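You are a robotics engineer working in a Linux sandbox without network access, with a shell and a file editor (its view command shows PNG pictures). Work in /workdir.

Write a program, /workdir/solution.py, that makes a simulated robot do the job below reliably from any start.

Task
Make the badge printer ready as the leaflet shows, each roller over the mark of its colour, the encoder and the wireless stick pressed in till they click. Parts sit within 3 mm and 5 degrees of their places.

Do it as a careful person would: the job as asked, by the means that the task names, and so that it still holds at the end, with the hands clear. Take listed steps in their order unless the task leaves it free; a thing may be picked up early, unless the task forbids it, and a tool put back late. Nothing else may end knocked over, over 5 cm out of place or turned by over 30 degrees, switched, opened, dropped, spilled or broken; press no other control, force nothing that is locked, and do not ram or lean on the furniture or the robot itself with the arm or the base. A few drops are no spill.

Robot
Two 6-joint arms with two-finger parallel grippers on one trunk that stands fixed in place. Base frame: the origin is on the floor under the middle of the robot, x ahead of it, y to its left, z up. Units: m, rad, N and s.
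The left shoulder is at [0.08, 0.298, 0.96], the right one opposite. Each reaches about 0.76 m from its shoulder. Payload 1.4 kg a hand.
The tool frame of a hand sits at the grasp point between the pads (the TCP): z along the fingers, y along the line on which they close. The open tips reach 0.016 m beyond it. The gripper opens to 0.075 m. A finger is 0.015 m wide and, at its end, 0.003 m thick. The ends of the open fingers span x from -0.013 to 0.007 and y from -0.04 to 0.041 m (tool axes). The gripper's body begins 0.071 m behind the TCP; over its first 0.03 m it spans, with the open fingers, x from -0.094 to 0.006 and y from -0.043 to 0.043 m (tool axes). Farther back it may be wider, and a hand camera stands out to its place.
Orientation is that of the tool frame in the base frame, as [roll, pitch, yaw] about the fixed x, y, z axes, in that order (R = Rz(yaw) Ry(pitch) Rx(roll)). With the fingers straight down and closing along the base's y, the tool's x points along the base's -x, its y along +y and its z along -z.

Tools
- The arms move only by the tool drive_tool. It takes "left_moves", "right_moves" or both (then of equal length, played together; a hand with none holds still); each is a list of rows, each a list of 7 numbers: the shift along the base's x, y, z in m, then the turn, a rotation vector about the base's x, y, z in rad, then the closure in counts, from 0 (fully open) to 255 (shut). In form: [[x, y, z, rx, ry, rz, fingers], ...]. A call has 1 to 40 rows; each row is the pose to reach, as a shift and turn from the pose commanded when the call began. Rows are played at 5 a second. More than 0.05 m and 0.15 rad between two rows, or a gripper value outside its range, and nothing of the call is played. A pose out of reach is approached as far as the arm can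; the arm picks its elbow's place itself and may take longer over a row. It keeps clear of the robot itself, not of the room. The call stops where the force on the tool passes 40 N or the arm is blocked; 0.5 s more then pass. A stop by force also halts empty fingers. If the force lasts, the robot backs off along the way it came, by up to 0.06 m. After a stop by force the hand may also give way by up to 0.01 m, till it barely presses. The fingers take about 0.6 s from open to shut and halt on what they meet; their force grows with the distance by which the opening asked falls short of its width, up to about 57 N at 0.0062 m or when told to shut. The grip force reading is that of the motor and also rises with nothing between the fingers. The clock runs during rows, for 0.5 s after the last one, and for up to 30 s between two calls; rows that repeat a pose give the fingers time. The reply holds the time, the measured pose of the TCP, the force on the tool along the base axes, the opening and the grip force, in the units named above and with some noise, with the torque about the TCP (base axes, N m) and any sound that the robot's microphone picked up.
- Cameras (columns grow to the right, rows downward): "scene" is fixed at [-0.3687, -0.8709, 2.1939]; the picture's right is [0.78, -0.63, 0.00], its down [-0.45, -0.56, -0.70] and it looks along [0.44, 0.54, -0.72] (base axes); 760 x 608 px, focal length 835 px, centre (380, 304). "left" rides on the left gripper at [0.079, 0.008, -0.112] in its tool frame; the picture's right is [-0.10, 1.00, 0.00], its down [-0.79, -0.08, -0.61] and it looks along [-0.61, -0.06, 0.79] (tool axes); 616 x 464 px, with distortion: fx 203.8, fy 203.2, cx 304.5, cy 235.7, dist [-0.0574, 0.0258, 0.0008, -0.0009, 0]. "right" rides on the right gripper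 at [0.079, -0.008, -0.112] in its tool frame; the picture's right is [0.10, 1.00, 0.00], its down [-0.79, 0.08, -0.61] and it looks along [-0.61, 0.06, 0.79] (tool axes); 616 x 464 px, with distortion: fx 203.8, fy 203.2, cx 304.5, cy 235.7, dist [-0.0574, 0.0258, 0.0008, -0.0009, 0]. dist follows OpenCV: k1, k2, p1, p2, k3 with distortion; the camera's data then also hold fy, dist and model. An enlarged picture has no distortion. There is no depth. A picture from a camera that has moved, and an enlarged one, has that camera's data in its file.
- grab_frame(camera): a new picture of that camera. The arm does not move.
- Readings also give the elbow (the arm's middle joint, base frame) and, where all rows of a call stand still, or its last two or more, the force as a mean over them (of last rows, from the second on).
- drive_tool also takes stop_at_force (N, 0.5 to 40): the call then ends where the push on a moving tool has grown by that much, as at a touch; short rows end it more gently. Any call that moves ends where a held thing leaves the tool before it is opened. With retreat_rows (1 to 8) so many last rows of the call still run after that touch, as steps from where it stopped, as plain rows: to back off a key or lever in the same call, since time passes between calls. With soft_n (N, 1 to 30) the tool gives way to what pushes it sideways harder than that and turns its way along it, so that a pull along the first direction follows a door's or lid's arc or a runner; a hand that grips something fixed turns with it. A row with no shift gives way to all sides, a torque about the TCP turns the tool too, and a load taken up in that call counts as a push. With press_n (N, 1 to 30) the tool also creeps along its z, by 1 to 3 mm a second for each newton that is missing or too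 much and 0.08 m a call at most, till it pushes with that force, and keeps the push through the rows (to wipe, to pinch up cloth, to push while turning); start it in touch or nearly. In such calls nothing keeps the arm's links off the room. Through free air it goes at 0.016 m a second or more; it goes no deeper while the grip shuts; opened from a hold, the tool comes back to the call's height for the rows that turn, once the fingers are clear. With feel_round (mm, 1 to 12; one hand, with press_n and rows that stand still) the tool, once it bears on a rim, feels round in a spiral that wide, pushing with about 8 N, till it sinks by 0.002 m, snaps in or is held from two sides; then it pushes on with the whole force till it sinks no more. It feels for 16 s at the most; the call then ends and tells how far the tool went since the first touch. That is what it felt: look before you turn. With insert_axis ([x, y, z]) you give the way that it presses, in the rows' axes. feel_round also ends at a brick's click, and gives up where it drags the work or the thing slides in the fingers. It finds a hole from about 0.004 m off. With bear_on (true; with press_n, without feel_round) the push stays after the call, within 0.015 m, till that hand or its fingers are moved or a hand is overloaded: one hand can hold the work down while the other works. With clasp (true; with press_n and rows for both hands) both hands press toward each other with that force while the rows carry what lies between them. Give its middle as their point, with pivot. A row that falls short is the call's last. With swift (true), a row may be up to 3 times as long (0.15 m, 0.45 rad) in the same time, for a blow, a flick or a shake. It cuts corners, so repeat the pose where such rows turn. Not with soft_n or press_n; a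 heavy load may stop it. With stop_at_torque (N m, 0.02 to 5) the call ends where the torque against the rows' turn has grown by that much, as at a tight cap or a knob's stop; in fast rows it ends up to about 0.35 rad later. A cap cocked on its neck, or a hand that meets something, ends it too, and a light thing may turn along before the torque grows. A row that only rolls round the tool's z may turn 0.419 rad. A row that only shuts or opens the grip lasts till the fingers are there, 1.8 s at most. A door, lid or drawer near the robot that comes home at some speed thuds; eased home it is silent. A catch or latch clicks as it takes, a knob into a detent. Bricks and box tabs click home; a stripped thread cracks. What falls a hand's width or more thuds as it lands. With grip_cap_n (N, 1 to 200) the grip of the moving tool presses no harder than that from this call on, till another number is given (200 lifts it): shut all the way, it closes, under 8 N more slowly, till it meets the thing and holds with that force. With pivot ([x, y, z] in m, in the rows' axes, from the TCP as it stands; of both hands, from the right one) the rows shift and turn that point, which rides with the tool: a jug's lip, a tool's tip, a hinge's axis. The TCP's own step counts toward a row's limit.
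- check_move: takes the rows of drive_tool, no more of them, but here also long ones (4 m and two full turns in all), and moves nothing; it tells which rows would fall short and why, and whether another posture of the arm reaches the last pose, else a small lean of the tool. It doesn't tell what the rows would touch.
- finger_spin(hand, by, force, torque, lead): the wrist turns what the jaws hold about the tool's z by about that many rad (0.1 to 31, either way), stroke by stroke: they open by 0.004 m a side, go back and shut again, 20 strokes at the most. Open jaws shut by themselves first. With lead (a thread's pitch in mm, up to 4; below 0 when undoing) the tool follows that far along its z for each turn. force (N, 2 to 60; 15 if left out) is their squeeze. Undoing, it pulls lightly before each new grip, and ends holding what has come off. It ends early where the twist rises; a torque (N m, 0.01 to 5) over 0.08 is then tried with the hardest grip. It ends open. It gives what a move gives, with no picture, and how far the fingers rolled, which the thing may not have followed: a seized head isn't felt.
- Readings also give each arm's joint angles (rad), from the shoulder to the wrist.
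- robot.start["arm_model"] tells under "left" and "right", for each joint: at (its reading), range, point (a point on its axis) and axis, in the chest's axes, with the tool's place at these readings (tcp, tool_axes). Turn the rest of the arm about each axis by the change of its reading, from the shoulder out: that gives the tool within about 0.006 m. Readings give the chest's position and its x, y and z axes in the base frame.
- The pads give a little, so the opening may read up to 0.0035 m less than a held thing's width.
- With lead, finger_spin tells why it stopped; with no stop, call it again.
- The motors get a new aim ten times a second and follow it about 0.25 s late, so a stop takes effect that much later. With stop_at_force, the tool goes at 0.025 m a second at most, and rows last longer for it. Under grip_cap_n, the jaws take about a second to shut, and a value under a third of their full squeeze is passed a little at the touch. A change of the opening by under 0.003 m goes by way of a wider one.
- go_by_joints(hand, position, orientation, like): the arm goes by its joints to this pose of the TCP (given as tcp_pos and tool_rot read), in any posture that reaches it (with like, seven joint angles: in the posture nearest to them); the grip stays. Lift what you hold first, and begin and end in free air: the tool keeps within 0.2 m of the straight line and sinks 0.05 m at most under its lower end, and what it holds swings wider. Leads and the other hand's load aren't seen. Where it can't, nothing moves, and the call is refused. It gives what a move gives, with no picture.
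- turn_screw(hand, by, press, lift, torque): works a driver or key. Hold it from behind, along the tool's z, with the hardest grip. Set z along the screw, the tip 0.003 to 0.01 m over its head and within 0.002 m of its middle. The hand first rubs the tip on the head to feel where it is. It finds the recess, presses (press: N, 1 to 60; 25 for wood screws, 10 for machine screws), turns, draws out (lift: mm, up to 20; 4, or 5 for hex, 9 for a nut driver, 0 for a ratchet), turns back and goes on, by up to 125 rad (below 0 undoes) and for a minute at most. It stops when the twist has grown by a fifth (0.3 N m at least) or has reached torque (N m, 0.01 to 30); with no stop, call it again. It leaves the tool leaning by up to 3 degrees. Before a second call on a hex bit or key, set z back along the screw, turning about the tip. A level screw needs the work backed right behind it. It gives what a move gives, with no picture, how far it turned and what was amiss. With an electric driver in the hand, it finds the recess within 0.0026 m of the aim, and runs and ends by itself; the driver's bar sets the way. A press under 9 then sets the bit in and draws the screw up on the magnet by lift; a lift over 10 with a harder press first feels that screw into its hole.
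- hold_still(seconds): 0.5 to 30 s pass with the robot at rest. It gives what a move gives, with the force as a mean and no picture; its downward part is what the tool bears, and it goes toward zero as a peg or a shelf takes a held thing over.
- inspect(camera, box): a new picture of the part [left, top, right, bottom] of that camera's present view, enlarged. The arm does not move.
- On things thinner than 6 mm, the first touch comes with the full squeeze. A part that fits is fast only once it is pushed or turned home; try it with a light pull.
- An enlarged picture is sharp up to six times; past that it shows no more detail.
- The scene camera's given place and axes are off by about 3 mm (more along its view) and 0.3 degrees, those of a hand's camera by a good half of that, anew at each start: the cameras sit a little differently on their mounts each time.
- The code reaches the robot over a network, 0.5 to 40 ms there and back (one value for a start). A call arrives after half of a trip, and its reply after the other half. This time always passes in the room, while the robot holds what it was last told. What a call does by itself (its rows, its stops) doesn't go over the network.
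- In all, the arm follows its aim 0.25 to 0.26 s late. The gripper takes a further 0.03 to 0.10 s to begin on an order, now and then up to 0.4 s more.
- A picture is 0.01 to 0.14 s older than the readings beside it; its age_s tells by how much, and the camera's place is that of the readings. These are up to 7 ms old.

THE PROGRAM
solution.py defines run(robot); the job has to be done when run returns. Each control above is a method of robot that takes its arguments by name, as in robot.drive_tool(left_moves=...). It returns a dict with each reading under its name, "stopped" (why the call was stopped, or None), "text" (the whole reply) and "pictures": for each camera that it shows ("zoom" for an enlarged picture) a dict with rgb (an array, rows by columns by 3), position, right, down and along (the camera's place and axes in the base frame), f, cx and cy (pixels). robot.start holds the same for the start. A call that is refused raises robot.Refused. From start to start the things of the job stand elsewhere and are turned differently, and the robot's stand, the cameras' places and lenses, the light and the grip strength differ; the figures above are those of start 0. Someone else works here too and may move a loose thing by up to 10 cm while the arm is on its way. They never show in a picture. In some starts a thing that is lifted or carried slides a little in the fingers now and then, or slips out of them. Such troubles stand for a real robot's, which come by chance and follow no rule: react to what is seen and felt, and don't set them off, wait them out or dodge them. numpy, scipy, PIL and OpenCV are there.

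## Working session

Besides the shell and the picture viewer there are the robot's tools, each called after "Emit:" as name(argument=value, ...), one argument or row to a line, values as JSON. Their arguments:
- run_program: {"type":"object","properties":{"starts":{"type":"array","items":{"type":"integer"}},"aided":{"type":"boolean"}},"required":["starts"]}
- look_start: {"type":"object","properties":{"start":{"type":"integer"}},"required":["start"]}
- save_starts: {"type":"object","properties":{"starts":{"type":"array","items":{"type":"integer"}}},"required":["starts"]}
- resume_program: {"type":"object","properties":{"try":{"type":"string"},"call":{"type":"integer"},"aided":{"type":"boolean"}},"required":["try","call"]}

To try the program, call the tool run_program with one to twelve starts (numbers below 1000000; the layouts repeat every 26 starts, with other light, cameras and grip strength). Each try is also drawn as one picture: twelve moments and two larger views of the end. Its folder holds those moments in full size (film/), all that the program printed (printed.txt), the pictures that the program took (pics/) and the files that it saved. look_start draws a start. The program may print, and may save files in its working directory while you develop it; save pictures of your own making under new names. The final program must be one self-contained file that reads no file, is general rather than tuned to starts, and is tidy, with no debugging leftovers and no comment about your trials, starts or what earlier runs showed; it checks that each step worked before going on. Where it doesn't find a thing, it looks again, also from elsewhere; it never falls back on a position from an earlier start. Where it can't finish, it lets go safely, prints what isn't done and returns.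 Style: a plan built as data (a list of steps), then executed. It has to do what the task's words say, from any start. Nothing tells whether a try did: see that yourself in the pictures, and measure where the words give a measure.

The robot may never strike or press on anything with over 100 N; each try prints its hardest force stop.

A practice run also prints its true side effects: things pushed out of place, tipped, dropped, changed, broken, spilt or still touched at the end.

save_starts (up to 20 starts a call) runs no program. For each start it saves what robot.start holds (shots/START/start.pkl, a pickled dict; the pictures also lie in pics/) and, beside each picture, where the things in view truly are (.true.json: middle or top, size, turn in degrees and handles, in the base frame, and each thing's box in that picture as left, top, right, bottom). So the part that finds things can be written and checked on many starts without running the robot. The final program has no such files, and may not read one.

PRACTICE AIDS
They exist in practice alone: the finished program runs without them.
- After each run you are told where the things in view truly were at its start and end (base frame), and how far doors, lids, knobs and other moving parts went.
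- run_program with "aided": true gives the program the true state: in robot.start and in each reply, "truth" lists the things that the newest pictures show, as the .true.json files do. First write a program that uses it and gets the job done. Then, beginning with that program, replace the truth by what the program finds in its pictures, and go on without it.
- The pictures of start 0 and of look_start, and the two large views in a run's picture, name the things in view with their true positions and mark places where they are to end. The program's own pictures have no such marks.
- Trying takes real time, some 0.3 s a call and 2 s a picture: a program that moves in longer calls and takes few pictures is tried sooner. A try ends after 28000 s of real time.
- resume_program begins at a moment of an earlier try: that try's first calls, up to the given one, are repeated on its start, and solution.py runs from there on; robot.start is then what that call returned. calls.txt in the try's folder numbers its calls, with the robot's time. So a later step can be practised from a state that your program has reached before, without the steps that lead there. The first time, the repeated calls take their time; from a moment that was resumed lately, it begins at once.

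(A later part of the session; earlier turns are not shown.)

```bash
cd /workdir; grep -v "^    pic" runs/012_start9/log.txt | sed -n 95,330p | cut -c1-200
```

```text
  l p5 dq[0.0 0.0 0.0 0.0 -0.2 -0.3] miss[-0.0 -0.2 0.3 -0.1 -0.1 0.1] mm[-0.4 0.6 0.1] F[0.1 0.3 -0.9] gap29.7 t239 REL[-0.7 0.9 17.4 -1.0 0.4 0.2]
  l p5 dq[0.0 0.0 0.0 -0.3 0.1 0.2] miss[-0.0 0.0 -0.1 0.3 0.0 -0.0] mm[-0.9 0.1 0.1] F[0.4 0.5 -1.3] gap29.7 t241 REL[-1.0 0.3 17.8 -1.1 0.4 -0.0]
  l p5 dq[0.0 0.0 0.0 -0.2 0.0 0.0] miss[0.1 0.0 0.2 -0.2 0.1 0.1] mm[0.1 0.4 -0.9] F[4.0 -1.3 0.4] gap29.7 t242 REL[-0.1 0.3 17.4 -1.2 0.3 -0.1]
  l p4c dq[0.0 0.1 1.8 -1.9 0.0 0.0] miss[0.0 -0.2 -0.1 0.6 -0.0 -0.0] mm[-1.7 0.9 1.2] F[-0.5 -1.2 1.6] gap29.7 t245 REL[-1.8 1.0 9.2 -1.0 0.6 -0.2]
  l p4c dq[-0.0 0.9 -0.2 -0.6 -0.0 -0.0] miss[0.0 -0.1 -0.0 -0.3 0.0 -0.0] mm[1.3 -0.4 1.4] F[-3.5 2.1 -0.4] gap29.7 t247 REL[1.5 -0.5 4.5 -1.1 0.3 -0.2]
  l p4c dq[-0.0 -0.5 1.4 -0.8 -0.0 -0.0] miss[0.0 0.2 -0.4 0.0 -0.0 0.0] mm[1.4 -0.3 0.5] F[0.6 -0.9 -0.7] gap29.7 t248 REL[1.5 -0.4 3.6 -1.2 0.1 -0.2]
  fingers 38.0 -> 37.5
  l p8 dq[0.0 0.4 -9.9 9.5 0.0 0.0] miss[-0.0 -0.1 0.4 -0.6 0.0 0.0] mm[0.8 -0.9 -0.7] F[-2.0 1.3 -0.4] gap37.5 t254 
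DONE ribbon cassette [0.5 -0.5 -0.9 0.1 -0.1 0.5]
PLAN hood left cost3.9 w14 gaps 32 23 tilt70 q[  7  44 102 -36  -6   1] -> tilt70 q[-14  61  40  47  64  57] to [580.31  29.76 802.23] calls 91 0.3s
  l p28 dq[32.8 -23.0 75.0 -94.3 6.8 20.9] miss[0.0 0.4 0.3 0.2 0.1 -0.0] mm[-2.9 -0.3 -6.8] F[0.2 1.2 -0.7] gap31.5 t261 
  l p8 dq[-0.1 5.6 0.6 -7.5 0.1 0.2] miss[-0.1 0.4 0.1 0.1 -0.1 0.2] mm[-1.2 -0.6 -3.9] F[0.7 0.1 -1.5] gap31.5 t264 
TROUBLE it is not where it was
  l p28 dq[42.7 -40.7 -2.7 100.4 5.8 -0.9] miss[0.6 -0.6 0.0 -0.4 0.3 -0.6] mm[-0.0 2.4 2.7] F[-1.8 -0.9 0.5] gap31.5 t270 
PLAN hood left cost3.9 w14 gaps 32 23 tilt70 q[  8  44 102 -36  -5   1] -> tilt70 q[-14  61  40  47  65  57] to [580.28  29.77 802.23] calls 94 0.3s
  l p28 dq[-43.0 34.9 1.9 -93.1 -5.7 1.2] miss[-0.2 0.7 -0.0 0.0 -0.3 0.4] mm[-0.9 -1.3 -6.1] F[-0.6 -0.8 -1.3] gap31.5 t275 
  l p8 dq[0.3 5.4 0.8 -7.1 0.3 -0.2] miss[0.0 0.5 -0.1 -0.1 0.3 -0.0] mm[-0.5 -0.5 -4.1] F[0.1 -0.8 -1.1] gap31.5 t278 
  l p5 dq[0.0 0.0 0.0 -0.7 0.2 0.0] miss[0.0 0.0 0.0 0.1 -0.2 -0.0] mm[-0.4 0.5 -0.6] F[0.0 -0.4 -0.2] gap31.5 t280 
  l p8 dq[-0.2 3.8 -0.4 -3.1 -0.4 0.0] miss[-0.1 0.2 -0.5 0.3 -0.3 -0.1] mm[1.9 0.3 0.3] F[0.0 0.3 0.5] gap31.5 t282 
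  l p5 dq[0.0 -0.5 0.0 1.3 0.0 0.0] miss[0.0 -0.4 -0.1 -0.2 0.0 -0.0] mm[1.7 0.2 4.5] F[-0.6 0.3 -0.5] gap31.5 t284 
  l p5 dq[0.0 0.0 0.0 1.1 0.0 0.0] miss[0.0 -0.0 0.0 -0.7 0.1 0.0] mm[1.6 0.0 2.6] F[0.7 0.0 -0.7] gap31.5 t285 
  l p5 dq[0.0 0.0 0.0 0.7 0.0 0.0] miss[-0.0 -0.0 -0.0 0.5 0.0 -0.0] mm[-0.8 -0.6 -1.2] F[0.1 0.0 -0.3] gap31.5 t287 
  l p5 dq[0.0 0.0 0.0 -0.4 -0.2 0.0] miss[-0.0 0.0 -0.0 0.1 -0.1 -0.0] mm[-0.3 0.4 -0.6] F[-0.7 1.2 0.1] gap31.5 t288 
  fingers 0.0 -> 13.8
  l p8 dq[0.0 -6.2 0.1 6.1 0.0 0.0] miss[-0.0 -0.6 -0.1 -0.1 -0.0 -0.0] mm[1.8 0.2 6.6] F[0.4 0.0 -1.9] gap13.8 t294 
  l p28 dq[-21.2 21.6 -71.3 86.9 70.8 56.6] miss[-0.1 -0.6 -0.1 -0.3 -0.8 -0.6] mm[1.6 -0.1 5.4] F[1.1 0.1 -0.8] gap13.8 t304 REL[2.4 0.1 67.9 0.3 -0.7 0.5]
  l p8 dq[-0.1 0.5 4.0 -3.3 -0.2 0.7] miss[0.0 -0.5 -1.0 0.6 0.2 0.2] mm[1.5 -0.3 9.7] F[-3.1 -0.3 -1.5] gap13.8 t306 REL[2.8 -0.8 53.8 -0.4 -1.0 -0.2]
  l p5 dq[0.0 1.0 0.0 0.0 0.0 -0.5] miss[-0.1 -0.2 0.3 -0.3 0.0 -0.5] mm[-0.7 -0.8 0.8] F[-0.4 1.1 -1.4] gap13.8 t309 REL[-1.1 -1.1 44.6 -0.2 0.7 0.1]
  l p5 dq[0.0 0.0 0.0 0.0 -0.4 0.3] miss[-0.0 0.0 0.1 -0.2 0.4 -0.0] mm[-0.4 -0.6 0.2] F[2.6 0.2 -1.1] gap13.8 t310 REL[-0.3 -1.2 44.1 -0.3 0.4 0.0]
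  l p5 dq[0.0 0.0 0.0 0.3 -0.3 0.5] miss[-0.0 0.0 0.1 -0.4 0.1 -0.4] mm[0.3 -0.5 0.1] F[1.7 0.2 -0.3] gap13.8 t312 REL[0.2 -0.8 43.1 -0.1 0.3 0.1]
  l p4c dq[0.1 0.1 1.8 -1.8 0.0 0.1] miss[-0.1 -0.1 1.7 -1.4 -0.0 -0.1] mm[-1.5 -0.1 -6.5] F[-1.4 -0.6 -1.9] gap13.8 t314 REL[-1.8 -0.1 27.6 -0.0 0.4 0.1]
  l p4c dq[0.0 1.0 0.1 -1.0 0.0 0.1] miss[-0.0 -0.5 -0.3 0.3 -0.0 0.1] mm[0.6 -0.6 5.7] F[-2.7 0.1 -0.7] gap13.8 t317 REL[1.3 -0.7 24.4 -0.1 -0.2 0.0]
  l p4c dq[0.0 -0.1 2.2 -2.0 0.0 0.1] miss[-0.0 0.1 0.7 -0.9 0.0 -0.1] mm[-0.2 -0.3 -3.3] F[-3.7 -0.5 -1.2] gap13.8 t320 REL[-0.2 -0.4 12.0 -0.2 -0.2 0.0]
  l p4c dq[0.0 0.6 0.9 -1.4 0.0 0.1] miss[-0.0 -0.1 0.4 -0.3 0.1 0.3] mm[-0.5 -0.4 -0.7] F[2.1 0.3 -1.6] gap13.8 t322 REL[-0.2 -0.5 2.3 -0.3 -0.5 -0.2]
  l p4c dq[0.1 0.4 0.3 -0.6 0.0 0.1] miss[-0.1 -0.4 0.5 -1.1 0.7 -0.3] mm[-0.1 -1.9 3.8] F[0.9 -0.3 0.3] gap13.8 t324 REL[0.5 -3.0 2.0 -1.1 -1.0 -0.5]
  fingers 23.0 -> 22.8
  l p8 dq[0.0 -2.0 -5.3 7.4 0.0 0.1] miss[-0.0 -0.2 1.5 -0.9 -0.0 -0.1] mm[-2.1 0.5 -5.1] F[-3.6 -0.5 -0.4] gap22.8 t328 
DONE hood [-0.4 -1.7 -2.5 -1.3 0.1 0.6]
PLAN hopper right cost1.0 w2 gaps 19 11 tilt25 q[ -5  13 126  18  11  28] -> tilt25 q[17 52 46 58  7 18] to [ 580.29 -101.02  802.24] calls 116 0.0s
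  l p28 dq[63.9 -58.0 61.9 16.2 -64.6 -57.5] miss[0.3 -0.0 0.2 0.6 -0.6 0.3] mm[-4.8 -0.2 -0.8] F[0.6 0.1 0.3] gap22.8 t336 
  r p28 dq[45.0 2.3 19.5 -33.2 10.9 27.6] miss[0.3 0.5 -0.1 0.5 0.4 0.3] mm[-1.8 0.8 -2.4] F[-1.0 0.1 -0.9] gap20.0 t340 
  r p8 dq[0.3 5.6 3.2 -9.4 0.2 0.1] miss[0.1 -0.0 0.2 0.2 -0.1 0.3] mm[-1.8 0.9 -0.8] F[0.0 -0.7 -0.3] gap20.0 t343 
  r p8 dq[-0.4 4.8 2.0 -7.3 -0.1 -0.6] miss[-0.0 0.2 0.0 0.2 -0.4 -0.0] mm[-1.4 1.0 -1.2] F[1.0 0.7 -0.7] gap20.0 t346 
  r p5 dq[0.0 0.0 0.0 -0.4 0.3 0.0] miss[0.0 0.0 -0.0 -0.3 0.3 0.0] mm[1.1 -0.8 0.3] F[0.5 0.0 0.4] gap20.0 t348 
  fingers 0.0 -> 1.8
  r p8 dq[0.0 -6.3 -2.9 9.3 0.0 0.0] miss[0.0 -0.2 -0.1 -0.4 -0.0 -0.0] mm[2.7 -0.1 1.6] F[0.4 -0.6 -1.7] gap1.8 t353 
  r p28 dq[21.9 44.4 -84.0 39.0 -4.5 -9.6] miss[0.1 -0.0 -0.3 0.1 -0.1 -0.1] mm[0.6 1.3 1.7] F[0.3 -0.6 -0.7] gap1.8 t362 REL[0.8 1.5 36.1 0.1 -0.2 0.2]
  r p8 dq[0.0 -0.0 4.8 -5.0 -0.1 0.3] miss[-0.0 -0.1 0.1 0.1 -0.2 -0.2] mm[-0.9 -0.2 -0.1] F[1.3 0.7 -0.1] gap1.8 t366 REL[-1.3 -0.1 14.9 0.0 0.2 0.2]
  r p4c dq[-0.0 0.5 1.2 -1.7 -0.0 -0.0] miss[0.1 -0.4 0.5 -0.4 0.0 0.0] mm[0.1 0.7 1.3] F[-3.4 -0.8 -1.7] gap1.8 t368 REL[0.3 0.8 7.2 0.1 0.0 0.1]
  r p4c dq[-0.1 0.2 1.7 -1.9 -0.0 -0.1] miss[0.0 -0.2 -0.4 0.3 0.0 0.1] mm[0.6 0.5 3.1] F[2.8 1.4 -0.5] gap1.8 t371 REL[0.7 0.6 1.3 0.1 -0.2 0.1]
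  fingers 11.0 -> 10.8
  r p8 dq[-0.0 -0.8 -7.7 8.5 -0.0 -0.0] miss[0.0 -0.3 0.6 -0.6 0.0 0.0] mm[0.1 0.1 -0.2] F[-2.2 -0.3 -1.7] gap10.8 t375 
DONE hopper [1.0 -0.4 -1.3 -0.4 0.2 -0.2]
PLAN card stack right cost2.2 w54 gaps 72 63 tilt31 q[ 9 38 96 16 10  4] -> tilt31 q[ 16  59  34  70 -27 -69] to [ 581.24 -101.41  822.95] calls 129 0.1s
  r p28 dq[-7.8 -20.2 54.4 -38.8 3.1 -14.2] miss[-0.2 0.1 0.2 -0.0 0.2 0.3] mm[-1.1 -1.9 -1.8] F[-0.4 0.0 -0.5] gap72.0 t381 
  r p8 dq[0.0 4.8 1.2 -6.0 -0.0 -0.3] miss[-0.0 -0.3 0.4 -0.1 0.0 -0.2] mm[-1.1 -0.6 0.8] F[1.1 1.4 0.0] gap72.0 t384 
  r p8 dq[0.1 3.2 0.3 -3.6 0.0 0.4] miss[-0.0 0.0 -0.0 -0.0 -0.0 -0.1] mm[0.0 -0.3 -0.2] F[-0.5 -0.5 -0.1] gap72.0 t386 
  fingers 0.0 -> 54.7
  r p8 dq[0.0 -4.9 -1.5 6.4 0.0 0.0] miss[0.0 -0.0 0.2 -0.1 0.0 0.0] mm[-0.7 -0.0 -0.5] F[0.1 0.9 -1.6] gap54.5 t392 
  r p28 dq[7.3 27.6 -76.5 61.8 -36.1 -73.0] miss[0.2 0.1 -0.2 0.2 0.6 0.4] mm[-0.6 0.3 -0.4] F[-1.9 -0.5 -1.8] gap54.5 t400 REL[-0.6 -0.3 73.5 0.2 0.9 179.7]
  r p8 dq[0.2 -2.6 9.1 -6.5 -0.0 -0.3] miss[0.0 -0.1 0.3 -0.2 0.0 0.2] mm[-0.3 0.2 -0.5] F[1.7 0.1 -1.5] gap54.5 t403 REL[-0.6 -0.1 54.5 0.1 -0.1 179.8]
  r p5 dq[0.0 0.0 0.0 0.0 0.5 0.2] miss[0.0 0.0 -0.2 0.1 -0.0 0.1] mm[0.2 0.2 1.0] F[0.3 0.0 -2.0] gap54.5 t405 REL[0.2 -0.2 55.3 -0.2 0.6 179.8]
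  r p4c dq[0.0 -0.4 2.7 -2.4 0.0 0.0] miss[-0.0 -0.1 -0.5 0.6 -0.0 -0.0] mm[-0.1 -0.3 3.1] F[4.3 1.1 -0.7] gap54.5 t408 REL[-0.2 -0.7 48.7 -0.2 0.6 179.7]
  r p4c dq[0.0 -0.1 2.2 -2.1 0.0 0.0] miss[-0.0 -0.1 0.3 -0.2 0.1 0.1] mm[-0.1 -0.7 -0.1] F[1.5 1.2 -2.3] gap54.5 t410 REL[-0.2 -1.1 39.6 -0.2 0.8 179.6]
  r p4c dq[0.1 0.1 1.9 -2.0 0.0 0.1] miss[-0.1 -0.1 -0.3 0.2 -0.0 0.2] mm[0.4 -0.9 1.7] F[0.3 -0.1 -1.8] gap54.5 t413 REL[0.3 -1.1 32.2 -0.2 0.7 179.3]
  r p4c dq[0.1 0.0 2.0 -2.1 0.0 0.1] miss[-0.0 -0.0 -0.1 0.2 0.0 -0.0] mm[-0.2 -0.3 0.5] F[0.2 0.4 0.0] gap54.5 t416 REL[-0.3 -0.5 23.8 -0.1 0.7 179.3]
  r p4c dq[0.0 0.2 0.7 -0.9 0.0 0.0] miss[-0.0 -0.1 -0.1 0.3 -0.0 -0.0] mm[-0.4 -0.5 1.4] F[3.8 0.7 0.2] gap54.5 t417 REL[-0.5 -0.7 20.4 0.0 0.7 179.2]
  fingers 63.0 -> 62.6
  r p8 dq[0.0 0.4 -9.9 9.5 0.0 0.0] miss[0.0 0.1 -0.8 0.5 0.0 -0.0] mm[0.6 0.5 2.4] F[2.1 0.2 1.5] gap62.6 t422 
DONE card stack [0.5 0.1 0.7 0.7 -0.1 -0.3]
PLAN card weight right cost0.6 w28 gaps 46 37 tilt30 q[-14  51  67  40 -23 -43] -> tilt30 q[23 51 48 52 11 23] to [ 580.73 -101.61  825.  ] calls 144 0.0s
  r p28 dq[-30.6 -12.5 39.4 -30.9 2.4 25.2] miss[-0.3 -0.1 0.5 -0.3 0.2 -0.3] mm[-1.4 -3.1 -1.3] F[-1.8 0.7 -0.1] gap46.0 t428 
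  r p8 dq[0.6 4.1 1.2 -4.9 0.0 0.6] miss[-0.0 -0.2 0.5 -0.2 -0.1 0.2] mm[-2.0 0.4 -0.4] F[0.7 0.4 0.3] gap46.0 t431 
  r p5 dq[0.0 -0.2 0.0 -0.4 0.8 0.0] miss[0.0 0.1 -0.2 0.2 0.1 0.0] mm[-0.2 -0.3 -0.4] F[-2.0 0.0 -0.6] gap46.0 t432 
  r p8 dq[-0.3 2.1 0.5 -2.4 -1.0 -0.5] miss[0.1 -0.1 -0.1 0.1 0.4 -0.0] mm[0.5 -0.8 1.2] F[0.2 -0.2 -0.5] gap46.0 t435 
  r p5 dq[0.0 0.0 0.0 0.2 -0.2 0.0] miss[0.0 -0.0 -0.0 0.1 0.0 -0.0] mm[-0.2 -0.1 0.3] F[0.1 0.3 0.2] gap46.0 t436 
  fingers 0.0 -> 27.6
  r p8 dq[0.0 -3.6 -2.0 5.6 0.0 0.0] miss[-0.0 0.0 -0.1 0.3 -0.1 0.0] mm[-0.8 0.2 -0.1] F[0.5 0.1 -2.5] gap27.6 t442 
  r p28 dq[36.3 2.3 -26.9 17.0 33.3 65.3] miss[0.4 -0.0 0.1 0.1 -0.3 -0.1] mm[-2.4 4.5 -0.2] F[2.9 0.9 -2.5] gap27.6 t448 REL[-2.5 4.3 53.8 -0.4 0.4 -179.4]
  r p8 dq[-0.4 -0.5 4.8 -4.5 0.1 0.6] miss[0.1 -0.2 -0.0 -0.2 0.0 -0.2] mm[0.9 1.0 2.0] F[2.1 0.5 -2.6] gap27.6 t450 REL[1.1 0.9 37.1 0.7 0.1 -179.8]
  r p5 dq[0.0 0.2 0.0 0.3 -0.2 0.2] miss[0.0 -0.1 -0.0 -0.1 -0.3 0.0] mm[0.2 1.6 0.9] F[-0.5 0.2 -2.0] gap27.6 t452 REL[0.2 1.7 36.0 -0.1 0.7 -179.8]
  r p5 dq[0.0 0.0 0.0 0.2 0.5 0.0] miss[-0.0 0.0 0.1 -0.2 -0.2 -0.0] mm[0.2 0.8 -0.2] F[2.3 1.9 -2.6] gap27.6 t454 REL[0.3 0.8 35.7 -0.1 0.3 -179.9]
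  r p5 dq[0.0 0.0 0.0 0.0 0.2 -0.2] miss[0.0 0.0 -0.0 0.0 -0.2 0.1] mm[-0.2 0.6 -0.0] F[0.2 -0.1 -3.4] gap27.6 t455 REL[0.3 0.7 35.7 -0.1 0.2 -179.8]
  r p5 dq[0.0 0.0 0.0 0.0 0.2 0.0] miss[0.0 0.0 -0.0 0.0 -0.2 0.0] mm[-0.2 0.7 0.0] F[-1.3 -0.1 -3.5] gap27.6 t457 REL[0.3 0.8 35.8 -0.1 0.2 -179.8]
  r p4c dq[-0.0 0.1 1.8 -1.9 -0.0 -0.0] miss[0.0 -0.1 -0.7 0.4 -0.0 0.0] mm[1.4 0.8 4.7] F[-0.1 -0.2 -1.9] gap27.6 t460 REL[1.6 0.8 30.4 0.3 0.4 -179.8]
  r p4c dq[-0.0 -0.3 2.7 -2.3 -0.0 -0.0] miss[0.0 -0.2 0.1 -0.0 0.1 0.0] mm[-0.0 -0.1 1.1] F[1.2 0.2 -3.2] gap27.6 t462 REL[0.0 -0.1 22.6 0.5 0.4 -179.8]
  r p4c dq[0.0 0.3 1.5 -1.8 0.0 0.0] miss[-0.0 -0.2 -0.4 0.2 -0.0 -0.1] mm[1.4 0.6 4.3] F[-1.8 -1.3 -2.5] gap27.6 t465 REL[1.6 0.6 18.0 1.1 0.7 -179.8]
  r p4c dq[-0.0 -0.1 2.3 -2.2 -0.0 -0.0] miss[-0.0 0.1 -0.5 0.1 0.0 -0.1] mm[1.7 0.2 1.7] F[0.6 1.3 -2.7] gap27.6 t467 REL[1.8 0.2 10.8 1.6 0.9 -179.8]
  r p4c dq[0.1 -0.1 2.2 -2.1 0.0 0.1] miss[-0.0 0.1 -0.5 0.4 -0.0 -0.1] mm[0.9 0.1 1.8] F[0.2 0.9 -1.9] gap27.6 t470 REL[1.0 0.1 3.7 1.7 0.9 -179.7]
  r p4c dq[0.0 0.0 1.2 -1.3 0.0 0.0] miss[-0.1 -0.1 -0.8 0.8 -0.0 -0.1] mm[1.1 -0.1 4.2] F[1.3 -0.2 -1.4] gap27.6 t472 REL[1.1 -0.1 2.2 1.8 1.0 -179.7]
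  r p4c dq[0.1 -0.0 1.0 -1.0 0.0 0.1] miss[-0.0 0.0 -1.0 0.7 0.0 -0.1] mm[1.9 0.3 4.3] F[0.7 0.2 -2.2] gap27.6 t473 REL[2.0 0.3 2.3 2.2 1.0 -179.7]
  fingers 37.0 -> 36.6
  r p8 dq[-0.0 -1.4 -6.7 8.1 -0.0 -0.0] miss[-0.0 -0.1 0.5 -0.3 -0.0 -0.0] mm[-0.4 -0.3 -1.5] F[0.6 0.3 0.2] gap36.6 t478 
DONE card weight [-1.5 -0.1 0.6 -0.0 -0.5 0.2]
PLAN hopper lid right cost0.6 w36 gaps 54 45 tilt30 q[ 21  34 100  24 -22 -40] -> tilt30 q[23 50 45 56 11 23] to [ 580.59 -101.41  847.84] calls 166 0.0s
  r p28 dq[-1.8 -21.3 51.9 -21.1 -32.9 -63.3] miss[-0.3 0.5 -0.5 0.4 0.2 0.2] mm[1.4 -2.5 -1.6] F[-0.1 0.5 -0.7] gap54.5 t484 
  r p8 dq[0.4 4.4 2.4 -7.2 0.1 -0.1] miss[-0.1 0.1 -0.0 0.2 0.4 -0.1] mm[-0.5 -1.7 -1.1] F[0.0 -0.4 -0.2] gap54.5 t487 
  r p5 dq[0.0 -0.3 0.0 0.0 -0.9 0.0] miss[0.0 0.2 0.0 -0.1 0.3 0.0] mm[0.0 -0.7 -1.2] F[-0.1 -0.4 -0.2] gap54.5 t488 
  r p8 dq[0.2 2.9 0.8 -3.8 0.2 0.1] miss[-0.2 0.1 -0.3 0.3 0.0 0.1] mm[1.0 -1.3 0.0] F[-0.5 0.3 0.1] gap54.5 t490 
  r p5 dq[0.0 0.0 0.0 0.0 -0.5 0.0] miss[0.1 0.0 0.1 -0.1 0.5 0.0] mm[-0.3 -0.4 -0.6] F[-0.5 0.1 -0.7] gap54.5 t492 
  fingers 0.0 -> 35.2
  r p8 dq[-0.0 -5.0 -1.8 6.8 -0.0 -0.0] miss[0.0 -0.2 -0.2 0.1 -0.0 0.0] mm[1.1 0.7 1.9] F[0.4 0.8 -0.1] gap35.2 t498 
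  r p28 dq[1.6 20.9 -59.9 32.4 33.0 62.7] miss[0.3 -0.4 0.6 -0.4 0.1 0.2] mm[-1.2 2.6 1.2] F[3.6 1.2 0.2] gap35.2 t504 REL[-0.5 2.6 32.3 0.2 -0.3 0.2]
  r p8 dq[-0.3 0.6 3.2 -3.2 -0.5 0.1] miss[0.1 -0.3 -0.0 -0.1 -0.2 0.1] mm[0.3 1.5 2.8] F[-3.3 -1.6 -1.2] gap35.2 t506 REL[0.4 1.6 14.8 0.4 -0.3 0.1]
  r p5 dq[0.0 0.4 0.0 0.0 0.5 -0.2] miss[0.0 -0.1 -0.1 -0.0 -0.2 -0.3] mm[0.4 0.5 1.2] F[-1.7 -1.8 -0.5] gap35.2 t508 REL[0.8 0.6 11.5 -0.3 -0.1 0.4]
  r p5 dq[0.0 0.0 0.0 0.2 0.2 0.4] miss[0.0 0.1 -0.2 -0.2 -0.0 -0.2] mm[1.1 0.6 0.6] F[-0.8 -0.3 -0.5] gap35.2 t510 REL[1.3 0.6 11.9 -0.3 -0.2 0.2]
  r p5 dq[0.0 0.0 0.0 0.3 0.0 0.0] miss[0.0 0.0 0.1 -0.3 -0.0 0.0] mm[0.7 0.4 -0.3] F[-2.8 -0.2 -0.9] gap35.2 t511 REL[0.8 0.5 11.1 -0.3 -0.1 0.2]
  r p5 dq[0.0 0.0 0.0 0.2 0.0 0.0] miss[0.0 0.0 -0.1 0.9 0.1 0.0] mm[-3.1 -1.4 -0.6] F[-0.6 0.0 -0.9] gap35.2 t513 REL[-3.4 -1.5 10.2 -0.7 0.8 0.1]
  r p5 dq[0.0 0.0 0.0 -0.8 -0.2 0.2] miss[-0.0 -0.0 0.2 -0.0 0.1 0.1] mm[-0.6 -0.6 -0.9] F[3.0 1.4 1.1] gap35.2 t515 REL[-0.6 -0.7 10.6 -0.3 0.2 -0.2]
  r p5 dq[0.0 -0.3 0.0 0.0 -0.1 0.0] miss[0.0 -0.3 -0.0 -0.0 -0.2 0.0] mm[0.3 0.9 2.8] F[-0.4 -0.7 -0.9] gap35.2 t516 REL[0.2 0.9 16.5 0.2 -0.3 0.0]
  r p5 dq[0.0 0.4 0.0 0.0 0.2 0.0] miss[0.0 -0.1 -0.0 0.0 -0.1 0.0] mm[-0.2 0.3 0.5] F[2.3 1.0 0.9] gap35.2 t518 REL[-0.3 0.3 13.4 -0.0 -0.0 -0.0]
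  r p5 dq[0.0 0.0 0.0 0.0 0.1 0.0] miss[0.0 0.0 0.1 -0.1 -0.1 0.0] mm[0.0 0.3 -0.2] F[-0.7 0.3 -1.5] gap35.2 t519 REL[-0.2 0.2 13.2 -0.0 -0.1 -0.1]
  r p4c dq[-0.0 0.1 1.8 -1.9 -0.0 -0.0] miss[0.0 0.0 0.1 -0.2 0.0 0.1] mm[0.3 0.6 -0.4] F[-2.6 -1.6 -1.4] gap35.2 t522 REL[0.3 0.6 3.8 0.0 -0.2 -0.2]
  r p4c dq[-0.0 -0.0 1.4 -1.3 -0.0 -0.0] miss[0.0 0.0 -0.3 0.0 0.1 0.0] mm[1.0 0.7 1.4] F[1.5 0.9 1.2] gap35.2 t524 REL[1.1 0.8 -0.5 0.1 -0.4 -0.2]
  fingers 45.0 -> 45.3
  r p8 dq[-0.0 -0.1 -9.0 9.0 -0.0 -0.0] miss[0.0 0.4 -0.2 0.1 -0.0 0.0] mm[-0.2 0.2 -2.9] F[-3.0 -1.0 -0.9] gap45.3 t529 
DONE hopper lid [0.5 0.4 -0.1 0.1 0.1 -0.2]
PLAN catcher right cost2.8 w60 gaps 75 68 tilt50 q[ -7  73  35  24 -19 -14] -> tilt50 q[  8  41  94  36 -50 -76] to [ 439.97 -104.45  740.  ] calls 187 1.1s
  r p28 dq[-30.1 16.7 -2.5 -33.7 -29.8 -37.0] miss[-0.0 -0.9 1.9 -0.9 -0.3 0.0] mm[-2.7 1.1 -0.4] F[0.2 0.7 -0.4] gap75.0 t536 
  r p8 dq[0.3 4.0 0.1 -4.1 0.6 0.2] miss[-0.0 -0.2 0.2 0.1 0.4 0.1] mm[-0.8 -0.9 -0.0] F[2.7 -0.2 -0.8] gap75.0 t539 
  r p8 dq[-0.1 2.7 0.2 -3.1 -0.2 -0.1] miss[0.0 0.3 0.0 0.1 0.0 0.1] mm[-1.5 0.3 -3.9] F[4.1 -1.1 -0.7] gap75.0 t541 
  r p5 dq[0.0 0.0 -0.8 0.7 0.0 -0.1] miss[0.0 0.0 0.7 -0.4 0.0 0.2] mm[-1.7 0.8 -3.4] F[-0.5 0.3 -1.4] gap75.0 t543 
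  r p5 dq[0.0 0.0 -0.7 0.5 0.2 0.0] miss[-0.0 0.0 -0.4 0.2 -0.2 -0.0] mm[0.9 0.3 2.0] F[0.6 0.0 0.3] gap75.0 t544 
  r p5 dq[0.0 0.0 0.0 0.4 0.2 -0.2] miss[0.0 0.0 -0.2 -0.1 0.2 -0.3] mm[1.3 -0.9 1.3] F[-0.8 0.0 -1.6] gap75.0 t546 
  r p5 dq[0.0 0.0 0.0 0.4 -0.2 0.2] miss[-0.0 0.0 0.0 -0.1 0.1 0.0] mm[0.3 -0.5 0.1] F[1.1 0.2 -0.9] gap75.0 t547 
  fingers 0.0 -> 59.3
  r p8 dq[0.0 -3.6 -0.9 4.5 0.0 0.0] miss[-0.0 0.1 -0.1 0.3 -0.0 -0.0] mm[-1.1 0.1 -1.8] F[2.9 -0.4 -0.4] gap59.3 t553 
  r p28 dq[15.0 -32.6 60.8 9.2 -31.4 -61.6] miss[0.1 0.3 -0.4 0.0 1.0 0.6] mm[1.7 -1.7 -2.3] F[-0.9 0.4 0.1] gap59.3 t562 
  r p8 dq[0.0 1.7 1.1 -3.1 -0.4 -0.2] miss[-0.0 0.3 -0.4 0.8 0.4 -0.6] mm[-0.5 -1.1 -1.3] F[-0.1 -0.6 0.0] gap59.3 t564 
  r p4c dq[0.2 1.5 -0.0 -1.6 0.0 0.3] miss[-0.0 -0.5 0.0 0.6 -0.1 -0.0] mm[-0.6 0.0 3.4] F[0.3 -0.2 -0.1] gap59.3 t566 
  fingers 69.0 -> 69.5
  r p8 dq[-0.0 -5.7 -1.5 7.1 -0.0 -0.0] miss[-0.0 0.1 -0.5 0.7 -0.1 0.0] mm[0.1 0.0 0.8] F[0.3 -0.1 -1.1] gap69.5 t571 
PLAN catcher left cost0.7 w3 gaps 20 11 tilt20 q[-45  62  45  59 -15 -40] -> tilt20 q[-12  56  42  63  -5  -8] to [580.02 159.88 802.42] calls 201 0.0s
  r p28 dq[-58.1 -35.0 8.2 23.7 48.7 75.2] miss[-0.3 -0.5 0.3 -0.0 0.0 0.0] mm[-2.1 -0.1 0.7] F[1.7 0.2 -0.5] gap69.5 t581 
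  l p28 dq[-95.7 57.7 -61.3 0.7 -14.4 -40.5] miss[-0.3 0.6 -0.3 0.2 -0.3 -0.2] mm[-1.2 -0.8 -3.6] F[1.1 -1.9 -0.1] gap20.7 t589 
  l p8 dq[0.9 1.5 4.3 -5.8 1.0 0.3] miss[-0.0 0.3 0.5 -0.6 -0.1 0.3] mm[-0.5 1.0 -4.3] F[-0.8 0.3 -0.1] gap20.7 t592 
  l p5 dq[0.0 -0.6 0.0 0.0 1.0 0.0] miss[0.0 0.5 0.1 0.0 -0.1 -0.0] mm[-1.2 1.7 -4.9] F[1.4 -1.8 -1.0] gap20.7 t594 
  l p5 dq[0.0 -0.6 0.0 0.0 0.1 -0.2] miss[-0.0 0.0 0.2 -0.2 0.0 -0.0] mm[-0.3 0.0 -1.1] F[-0.4 0.0 -0.6] gap20.7 t596 
  l p8 dq[-0.4 2.4 0.7 -2.7 -1.1 -0.3] miss[0.1 -0.5 0.3 -0.0 -0.1 0.1] mm[0.9 0.7 3.0] F[-2.3 3.0 -0.3] gap20.7 t598 
  l p5 dq[0.0 0.3 0.0 -0.2 0.4 0.0] miss[0.0 -0.2 0.0 -0.0 -0.1 -0.1] mm[1.1 -0.3 2.0] F[0.5 -0.4 -0.1] gap20.7 t599 
  l p5 dq[0.0 0.2 0.0 0.0 0.2 0.2] miss[0.0 -0.2 0.0 -0.1 0.2 -0.1] mm[0.4 -1.3 2.0] F[-1.8 2.2 0.1] gap20.7 t601 
  l p5 dq[0.0 0.2 0.0 0.0 -0.2 0.3] miss[-0.0 0.9 -0.2 0.0 0.0 -0.3] mm[-1.6 1.0 -6.9] F[1.0 -0.9 -0.1] gap20.7 t602 
  l p5 dq[0.0 -0.8 0.0 0.3 0.0 0.2] miss[0.0 -0.0 -0.1 0.4 0.0 0.1] mm[-0.5 0.5 0.8] F[0.4 -0.7 -0.6] gap20.7 t604 
  fingers 0.0 -> 2.3
  l p8 dq[0.1 -2.6 -3.1 5.7 0.0 0.1] miss[-0.1 0.2 0.1 0.2 -0.0 -0.1] mm[-1.7 1.0 -2.6] F[-1.3 1.9 0.1] gap2.3 t610 
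  l p28 dq[33.6 -3.3 -6.5 4.3 8.7 31.8] miss[0.4 -0.3 1.4 -0.8 -0.1 -0.2] mm[-1.3 4.2 -3.6] F[-1.0 0.3 -1.0] gap2.3 t617 REL[-0.9 4.5 28.4 0.1 0.4 0.6]
  l p8 dq[-0.6 1.1 0.9 -1.6 0.5 0.3] miss[0.1 0.4 0.2 -0.1 -0.2 -0.0] mm[-0.9 1.8 -4.5] F[0.8 -0.4 0.0] gap2.3 t619 REL[-1.1 2.0 8.3 0.3 0.5 0.2]
  l p5 dq[0.0 -1.1 0.0 1.6 0.8 0.2] miss[-0.1 -0.5 0.2 -0.6 -0.2 0.1] mm[2.2 -0.4 3.3] F[0.1 -0.5 0.0] gap2.3 t621 REL[2.4 -0.4 16.2 -0.2 -1.9 -0.1]
  l p5 dq[0.0 0.3 0.0 0.4 0.0 -0.2] miss[-0.0 -0.3 0.0 0.7 0.0 0.1] mm[-2.3 0.4 2.1] F[-0.9 0.0 -0.2] gap2.3 t623 REL[-2.7 0.4 14.9 -0.1 -0.8 -0.1]
  l p5 dq[0.0 0.3 0.0 -0.7 0.0 0.0] miss[-0.0 -0.2 0.0 0.2 0.0 0.0] mm[-0.2 -0.0 1.8] F[1.5 -0.8 -0.1] gap2.3 t624 REL[-0.3 -0.1 14.7 -0.2 -1.3 -0.1]
  l p5 dq[0.0 0.0 0.0 -0.3 -0.3 -0.4] miss[0.0 0.1 -0.2 0.3 -0.1 0.2] mm[-0.5 0.7 -0.2] F[-1.4 -0.4 -0.6] gap2.3 t626 REL[-0.8 0.8 12.9 0.5 -1.1 -0.1]
  l p5 dq[0.0 0.0 0.0 0.0 0.0 -0.6] miss[-0.0 0.0 0.1 -0.2 -0.0 0.0] mm[0.1 -0.4 -0.5] F[0.5 -0.5 -1.0] gap2.3 t628 REL[-0.2 -0.1 12.5 0.3 -1.2 0.4]
  l p5 dq[0.0 0.5 0.0 -1.5 -1.0 0.0] miss[0.0 0.5 -0.3 0.3 -0.1 0.0] mm[-0.9 0.4 -3.5] F[-2.9 0.7 -0.7] gap2.3 t630 REL[-1.2 0.4 9.5 0.8 0.3 0.2]
  l p5 dq[0.0 -0.4 0.0 0.0 0.0 0.0] miss[0.0 0.4 0.1 -0.2 0.0 0.0] mm[-0.5 0.1 -4.1] F[-0.5 0.3 -0.8] gap2.3 t631 REL[-0.8 0.4 9.2 0.7 0.2 0.2]
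  l p5 dq[0.0 -0.4 0.0 0.0 0.0 0.0] miss[0.0 0.4 -0.0 0.0 0.0 0.0] mm[-0.7 0.1 -3.5] F[0.8 -0.4 -0.6] gap2.3 t633 REL[-0.8 0.3 9.2 0.7 0.2 0.2]
  l p5 dq[0.0 -0.4 0.0 0.0 0.0 0.0] miss[0.0 0.0 -0.2 -0.0 0.0 -0.0] mm[0.9 -0.2 0.8] F[-3.1 0.8 -0.7] gap2.3 t634 REL[1.2 -0.1 13.5 0.6 -0.4 0.2]
  l p5 dq[0.0 0.0 0.0 0.3 0.0 0.3] miss[-0.0 0.0 -0.9 1.3 -0.1 -0.2] mm[-1.6 -0.0 3.6] F[-3.3 0.7 -1.4] gap2.3 t636 REL[-1.7 0.0 17.6 0.8 0.2 0.2]
  l p5 dq[0.0 0.5 0.0 -0.7 0.0 0.2] miss[0.0 0.5 -0.4 0.7 0.0 0.2] mm[-1.9 0.7 -3.0] F[1.7 0.7 -0.6] gap2.3 t638 REL[-2.5 0.7 9.9 1.1 0.9 -0.1]
  l p5 dq[0.0 -0.3 0.0 -0.3 0.0 -0.2] miss[0.0 0.1 0.1 -0.3 0.0 0.1] mm[0.4 -0.0 -1.6] F[-1.0 0.3 -1.1] gap2.3 t639 REL[0.4 0.0 11.4 0.9 0.2 -0.0]
  l p4c dq[-0.0 0.1 1.8 -1.9 -0.0 -0.0] miss[0.0 -0.1 -0.2 0.1 -0.0 -0.0] mm[0.8 0.0 2.0] F[-0.7 0.7 -0.2] gap2.3 t641 REL[1.0 0.0 4.5 0.9 -0.0 0.0]
  l p4c dq[-0.0 -0.1 1.7 -1.6 -0.0 -0.0] miss[0.0 -0.1 -0.0 0.1 -0.0 0.1] mm[0.1 0.5 1.0] F[5.0 -0.2 0.7] gap2.3 t644 REL[0.1 0.5 -1.0 0.9 -0.1 0.0]
  fingers 11.6 -> 11.3
  l p8 dq[0.0 -0.6 -8.0 8.6 0.0 0.0] miss[-0.0 -0.1 -0.2 0.1 -0.0 -0.0] mm[0.4 -0.4 1.6] F[1.6 0.2 0.0] gap11.3 t649 
DONE catcher [-0.5 -0.1 -0.4 -0.3 0.6 -0.3]
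PLAN wireless stick left cost0.2 w18 gaps 36 27 tilt20 q[-40  58  48  60 -15 -40] -> tilt20 q[-18  46  59  57  -7 -14] to [532.05 159.83 802.36] calls 231 0.0s
  l p28 dq[-27.7 -2.5 10.0 -3.8 -8.9 -31.6] miss[-0.3 -0.6 0.5 -0.5 -0.2 -0.3] mm[-0.5 -2.6 2.8] F[0.8 -1.0 0.6] gap36.1 t656 
  l p8 dq[0.6 2.1 4.6 -6.2 0.1 0.1] miss[0.1 -0.5 0.4 -0.9 -0.1 0.4] mm[2.7 -0.7 2.9] F[-0.3 0.1 -0.8] gap36.1 t658 
TROUBLE it is not where it was
  l p28 dq[89.2 -55.2 53.6 4.9 15.2 39.6] miss[0.6 -0.3 -0.5 0.4 0.2 0.4] mm[-1.3 2.3 3.7] F[0.3 -0.3 0.0] gap36.1 t666 
PLAN wireless stick left cost0.2 w18 gaps 36 27 tilt20 q[-39  58  48  60 -15 -40] -> tilt20 q[-18  46  58  57  -7 -14] to [532.05 159.8  802.34] calls 234 0.0s
  l p28 dq[-89.9 54.8 -59.0 2.5 -15.1 -40.2] miss[-0.3 0.6 -1.1 0.6 -0.1 -0.2] mm[-0.6 -2.9 -0.1] F[1.8 -2.5 0.2] gap36.1 t674 
  l p8 dq[0.6 0.9 6.5 -7.6 0.2 0.2] miss[-0.0 -0.3 -0.1 -0.3 0.3 0.3] mm[1.1 -2.0 2.8] F[1.4 -2.0 0.0] gap36.1 t677 
  l p5 dq[0.0 0.0 0.5 0.0 0.2 -0.2] miss[0.0 0.1 0.1 0.1 0.1 -0.0] mm[-1.1 0.6 -1.6] F[-2.3 0.7 -0.1] gap36.1 t678 
  l p8 dq[-0.3 1.9 2.0 -4.0 -0.8 -0.3] miss[0.3 -0.1 0.1 -0.2 0.2 0.1] mm[1.9 1.0 1.0] F[-0.2 0.3 0.6] gap36.1 t681 
  l p5 dq[0.0 0.0 0.0 0.2 0.6 0.0] miss[0.0 -0.0 -0.0 -0.0 -0.1 -0.0] mm[0.4 0.1 0.2] F[-0.2 1.4 -0.1] gap36.1 t682 
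  fingers 0.0 -> 17.3
  l p8 dq[0.1 -2.4 -3.6 6.0 0.0 0.1] miss[-0.1 0.2 -0.3 0.2 0.0 -0.0] mm[-0.0 -0.6 -0.2] F[-1.7 0.8 0.1] gap17.3 t688 
  l p28 dq[21.0 -11.0 9.1 -2.4 6.8 25.5] miss[0.3 0.4 -0.1 -0.1 -0.1 -0.8] mm[1.0 2.4 -2.4] F[2.6 -0.6 1.4] gap17.3 t694 REL[1.0 2.5 31.5 -0.1 0.1 1.1]
  l p8 dq[-0.3 -0.0 4.1 -4.6 -0.1 0.9] miss[0.0 0.0 -0.3 0.1 -0.2 -0.2] mm[1.2 0.1 1.3] F[0.9 -0.3 -0.3] gap17.3 t697 REL[1.3 0.2 16.3 0.0 -0.2 0.3]
  l p5 dq[0.0 0.0 0.0 0.2 0.0 0.0] miss[0.0 -0.0 -0.0 -0.2 0.0 0.1] mm[0.9 -0.2 0.2] F[2.7 -1.5 -0.1] gap17.3 t698 REL[1.1 -0.2 16.2 0.0 -0.2 0.0]
  l p5 dq[0.0 0.0 0.0 0.2 0.0 -0.2] miss[0.0 -0.0 0.0 -0.3 0.0 0.2] mm[0.9 -0.3 0.1] F[0.7 -0.6 -0.6] gap17.3 t700 REL[1.0 -0.3 16.1 0.0 -0.2 0.0]
  l p5 dq[0.0 0.3 0.0 0.0 0.0 0.0] miss[-0.0 -0.3 0.0 0.1 0.0 0.0] mm[0.2 -0.1 2.7] F[0.6 -0.1 0.2] gap17.3 t702 REL[0.6 -0.2 16.0 0.0 -0.1 0.0]
  l p5 dq[0.0 0.2 0.0 0.0 0.0 0.0] miss[-0.0 0.3 0.0 0.0 0.0 0.0] mm[-0.8 -0.0 -2.8] F[-1.6 0.2 -1.1] gap17.3 t703 REL[-0.9 0.0 11.5 0.2 0.5 -0.0]
  l p5 dq[0.0 -0.5 0.0 0.0 0.0 0.0] miss[0.0 -0.3 0.0 -0.0 -0.0 0.0] mm[0.6 -0.0 2.7] F[-1.4 -0.2 -1.1] gap17.3 t705 REL[0.9 0.0 17.3 -0.0 -0.2 0.1]
  l p5 dq[0.0 0.3 0.0 0.0 0.0 -0.3] miss[0.0 -0.1 -0.1 0.0 -0.1 0.0] mm[0.5 0.2 1.2] F[0.7 1.0 0.6] gap17.3 t706 REL[0.7 0.2 15.8 -0.0 -0.1 0.3]
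  l p5 dq[0.0 0.0 0.0 0.0 0.4 1.0] miss[0.0 -0.0 0.0 -0.0 -0.1 -0.3] mm[0.3 0.3 0.1] F[-0.8 -0.1 -0.1] gap17.3 t708 REL[0.6 0.3 15.8 0.0 -0.1 -0.4]
  l p5 dq[0.0 0.2 0.0 0.0 0.0 -0.4] miss[0.0 0.3 0.0 0.0 0.0 -0.3] mm[-0.6 0.0 -2.8] F[-1.6 -0.6 0.5] gap17.3 t709 REL[-0.7 0.0 11.4 -0.1 0.5 0.3]
  l p5 dq[0.0 -0.5 0.0 0.0 0.0 1.4] miss[-0.0 -0.2 0.0 0.0 -0.0 -0.2] mm[0.2 -0.2 1.4] F[2.3 -0.8 0.0] gap17.3 t711 REL[0.3 -0.3 16.2 0.1 -0.1 -0.8]
  l p5 dq[0.0 0.4 0.0 0.0 0.0 0.0] miss[-0.0 -0.4 0.0 0.0 0.0 0.1] mm[0.4 -0.5 2.8] F[-1.2 0.0 -0.6] gap17.3 t713 REL[0.6 -0.8 17.4 0.0 -0.3 -1.0]
  l p5 dq[0.0 0.3 0.0 0.0 -0.3 -0.6] miss[-0.0 0.2 0.0 -0.0 -0.2 -0.1] mm[-0.3 0.2 -1.4] F[-1.0 0.5 -0.5] gap17.3 t714 REL[-0.2 0.3 13.1 0.4 0.0 -0.3]
  l p4c dq[-0.0 0.6 1.0 -1.6 -0.0 -0.0] miss[0.0 -0.2 -0.8 1.0 0.0 0.0] mm[0.3 0.1 5.0] F[0.5 -1.4 2.7] gap17.3 t717 REL[0.3 0.1 9.1 0.4 0.1 -0.3]
  l p4c dq[-0.0 0.5 1.2 -1.7 -0.0 -0.0] miss[0.0 -0.5 -0.5 1.0 0.1 -0.0] mm[-0.5 -0.0 6.0] F[0.4 -0.4 4.4] gap17.3 t719 REL[-0.5 -0.1 6.1 0.3 0.1 -0.2]
  l p4c dq[0.0 0.6 0.8 -1.4 0.0 0.0] miss[-0.0 -0.6 -0.8 1.4 -0.0 -0.0] mm[-0.5 -0.2 7.9] F[0.1 0.7 5.7] gap17.3 t722 REL[-0.5 -0.2 5.9 0.3 0.1 -0.2]
   !! None ['heard: snap']
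  l p8c dq[-0.0 0.1 0.2 -0.4 -0.0 -0.0] miss[0.0 0.6 -0.3 0.1 0.0 -0.0] mm[-0.3 0.0 -3.5] F[-0.7 0.0 2.2] gap17.3 t725 REL[-0.5 0.1 0.3 -0.2 -3.7 -0.2]
  fingers 27.0 -> 27.4
  l p8 dq[0.0 -1.9 -5.8 7.8 0.0 0.0] miss[-0.0 0.2 -0.3 0.5 -0.0 -0.0] mm[-1.0 -0.0 -0.7] F[0.9 -0.1 0.4] gap27.4 t729 
DONE wireless stick [-0.6 0.2 -0.2 0.3 -1.4 -0.2]
```

```bash
cd /workdir; cat dev/exp5.py; echo ------; cat dev/exp6.py; echo -----; cut -c1-200 runs/013_start2/log.txt | head -70
```

```text
import pickle
def run(robot):
    arm=Arm(robot,'left',Belief()); R=[]; rng=np.random.default_rng(0)
    def go(aims):
        poses=links(1,np.array(aims))[-1]
        rows=[[*(p[:3,3]-arm.aim[:3,3]),*unturn(p[:3,:3]@arm.aim[:3,:3].T),255] for p in poses]
        r=robot.drive_tool(left_moves=[[float(x) for x in row[:6]]+[255] for row in rows]); arm.aim=poses[-1]
        R.append(dict(aims=np.array(aims),reply={k:v for k,v in r.items() if k!='pictures'}))
        return postures(1,arm.reading(r))
    for q in ([20,50,28,70,20,10],[20,45,18,75,20,10],[20,35,60,50,20,10]):
        q=np.array(q)*DEG; arm.go_to(links(1,q)[-1]); m=go([q]*3)
        for i in range(24):
            step=rng.normal(size=6)*.5*DEG*(rng.random(6)<.4)
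            rest=m+step+np.array([0,-.35,-.15,0,0,0])*DEG; lead=rest+np.sign(step)*STICKING*(1,1.3,1,1,1,1)
            go([lead]*4); m=go([rest]*2)
    pickle.dump(R,open('log.pkl','wb'))
------
import pickle
def run(robot):
    arm=Arm(robot,'left',Belief()); R=[]; rng=np.random.default_rng(0)
    def go(aims):
        poses=links(1,np.array(aims))[-1]
        rows=[[*(p[:3,3]-arm.aim[:3,3]),*unturn(p[:3,:3]@arm.aim[:3,:3].T),255] for p in poses]
        r=robot.drive_tool(left_moves=[[float(x) for x in row[:6]]+[255] for row in rows]); arm.aim=poses[-1]
        R.append(dict(aims=np.array(aims),reply={k:v for k,v in r.items() if k!='pictures'}))
        return postures(1,arm.reading(r))
    for q in ([20,50,28,70,20,10],[20,35,60,50,20,10]):
        q=np.array(q)*DEG; arm.go_to(links(1,q)[-1]); m=go([q]*3)
        for k in (1,2,3):
            rest=m+np.array([0,-.35,-.15,0,0,0])*DEG; e=np.eye(6)[k]*DEG; f=(0,1.4,.6,.4)[k]
            for v in np.r_[f+np.arange(16)*.15,2.25,1.2-f-np.arange(18)*.15]: m=go([rest+v*e]); R[-1]['k']=k
            go([m+np.array([0,-.35,-.15,0,0,0])*DEG]*2)
        for n in (1,1,1,4,4,4):
          for sg in (1,-1):
            rest=m+np.array([0,-.35,-.15,0,0,0])*DEG; e=np.eye(6)[1]*DEG*sg
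            go([rest+2.5*e*(i+1)/n for i in range(n)]+[rest+2.5*e]*2); R[-1]['k']=10+n; m=go([rest+2.5*e-2*e*(i+1)/n for i in range(n)]); R[-1]['k']=20+n
    pickle.dump(R,open('log.pkl','wb'))
-----cut: runs/013_start2/log.txt: No such file or directory
```

```bash
cd /workdir; cut -c1-200 runs/014_start2/log.txt | head -90; cat dev/exp3.py | cut -c1-220
```

```text
import pickle
def run(robot):
    T={t['name']:t for t in robot.start['truth']}
    P=np.array(T['badge printer']['centre']); P[2]=0.74
    log=[];h='left';s=1
    st={}
    def note(tag,r,pic=False):
        tcp=frame(r[h+'_tcp_pos'],from_angles(r[h+'_tool_rot']))
        e=dict(tag=tag,aim=st['aim'].copy(),tcp=tcp,read={k:v for k,v in r.items() if k not in('pictures','truth')})
        if pic: e['pic']=robot.inspect(camera=h,box=[108,50,508,350])['pictures']['zoom']
        log.append(e); st['q']=postures(s,tcp)[0]; return r
    def go(pose):
        st['aim']=pose; return note('go',robot.go_by_joints(hand=h,position=pose[:3,3].tolist(),orientation=to_angles(pose)))
    def drive(tag,qs,pic=False,grip=255,**kw):
        a=st['aim']; ps=[links(s,q)[-1] for q in qs]
        rows=[[*(p[:3,3]-a[:3,3]),*unturn(p[:3,:3]@a[:3,:3].T),grip] for p in ps]
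        r=robot.drive_tool(left_moves=np.array(rows).tolist(),**kw); st['aim']=ps[-1]
        if r['stopped']: print(tag,r['text'])
        return note(tag,r,pic)
    pose=frame(P+[0,0.02,0.14],hand_rotation(0,30*DEG)); go(pose)
    q=postures(s,pose)[0]; sg=np.array([1,-1,-1,1,1,1])
    for d in [0]+[0.4]*7+[-0.4]*10+[0.1]*3+[0.4]*6+[0.1]*6:
        q=q+sg*d*DEG; drive('step',[q,q],True)
    rng=np.random.default_rng(0); band=np.array([0.3,1.3,1.0,0.9,0.9,0.85])*DEG
    for k in range(14):
        want=shifted(links(s,st['q'])[-1],rng.normal(size=3)*0.002); qw=postures(s,want)[0]
        q=qw+band*np.clip((qw-st['q'])/(0.05*DEG),-1,1); q0=postures(s,st['aim'])[0]
        drive('comp',[q0+(q-q0)*t for t in (0.4,0.7,0.9,1,1)],True); log[-1]['want']=want
    # press on the table
    pose=frame((0.33,0.3,0.9),hand_rotation(0,0))
    things=[np.array(t['centre'][:2]) for t in T.values()]
    best=max(((x,y) for x in np.arange(P[0]-0.19,P[0]-0.13,.02) for y in np.arange(0.1,0.7,.02)),key=lambda p:min(min(norm(p-c) for c in things),0.14)-0.01*abs(p[1]-.3))
    print(best)
    go(frame((*best,0.95),hand_rotation(0,10*DEG)))
    def at(z): return postures(s,frame((*best,z),hand_rotation(0,10*DEG)))[0]
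    drive('down',[at(z) for z in np.linspace(0.93,0.775,8)])
    for z in list(np.arange(0.77,0.69,-0.008))+list(np.arange(0.70,0.79,0.012)): drive('press',[at(z)]*3)
    r=drive('stop',[at(z) for z in np.linspace(0.78,0.70,9)],stop_at_force=6)
    print(robot.check_move(left_moves=[[0,0,0.05,0,0,0,255],[1,0,0,0,0,0,255]])['text'])
    for k in range(5): note('after',robot.drive_tool(left_moves=[[0,0,0.01*(k>0),0,0,0,255]]*3))
    pickle.dump(dict(T=T,log=log,P=P),open('data.pkl','wb'))cut: runs/014_start2/log.txt: No such file or directory
```

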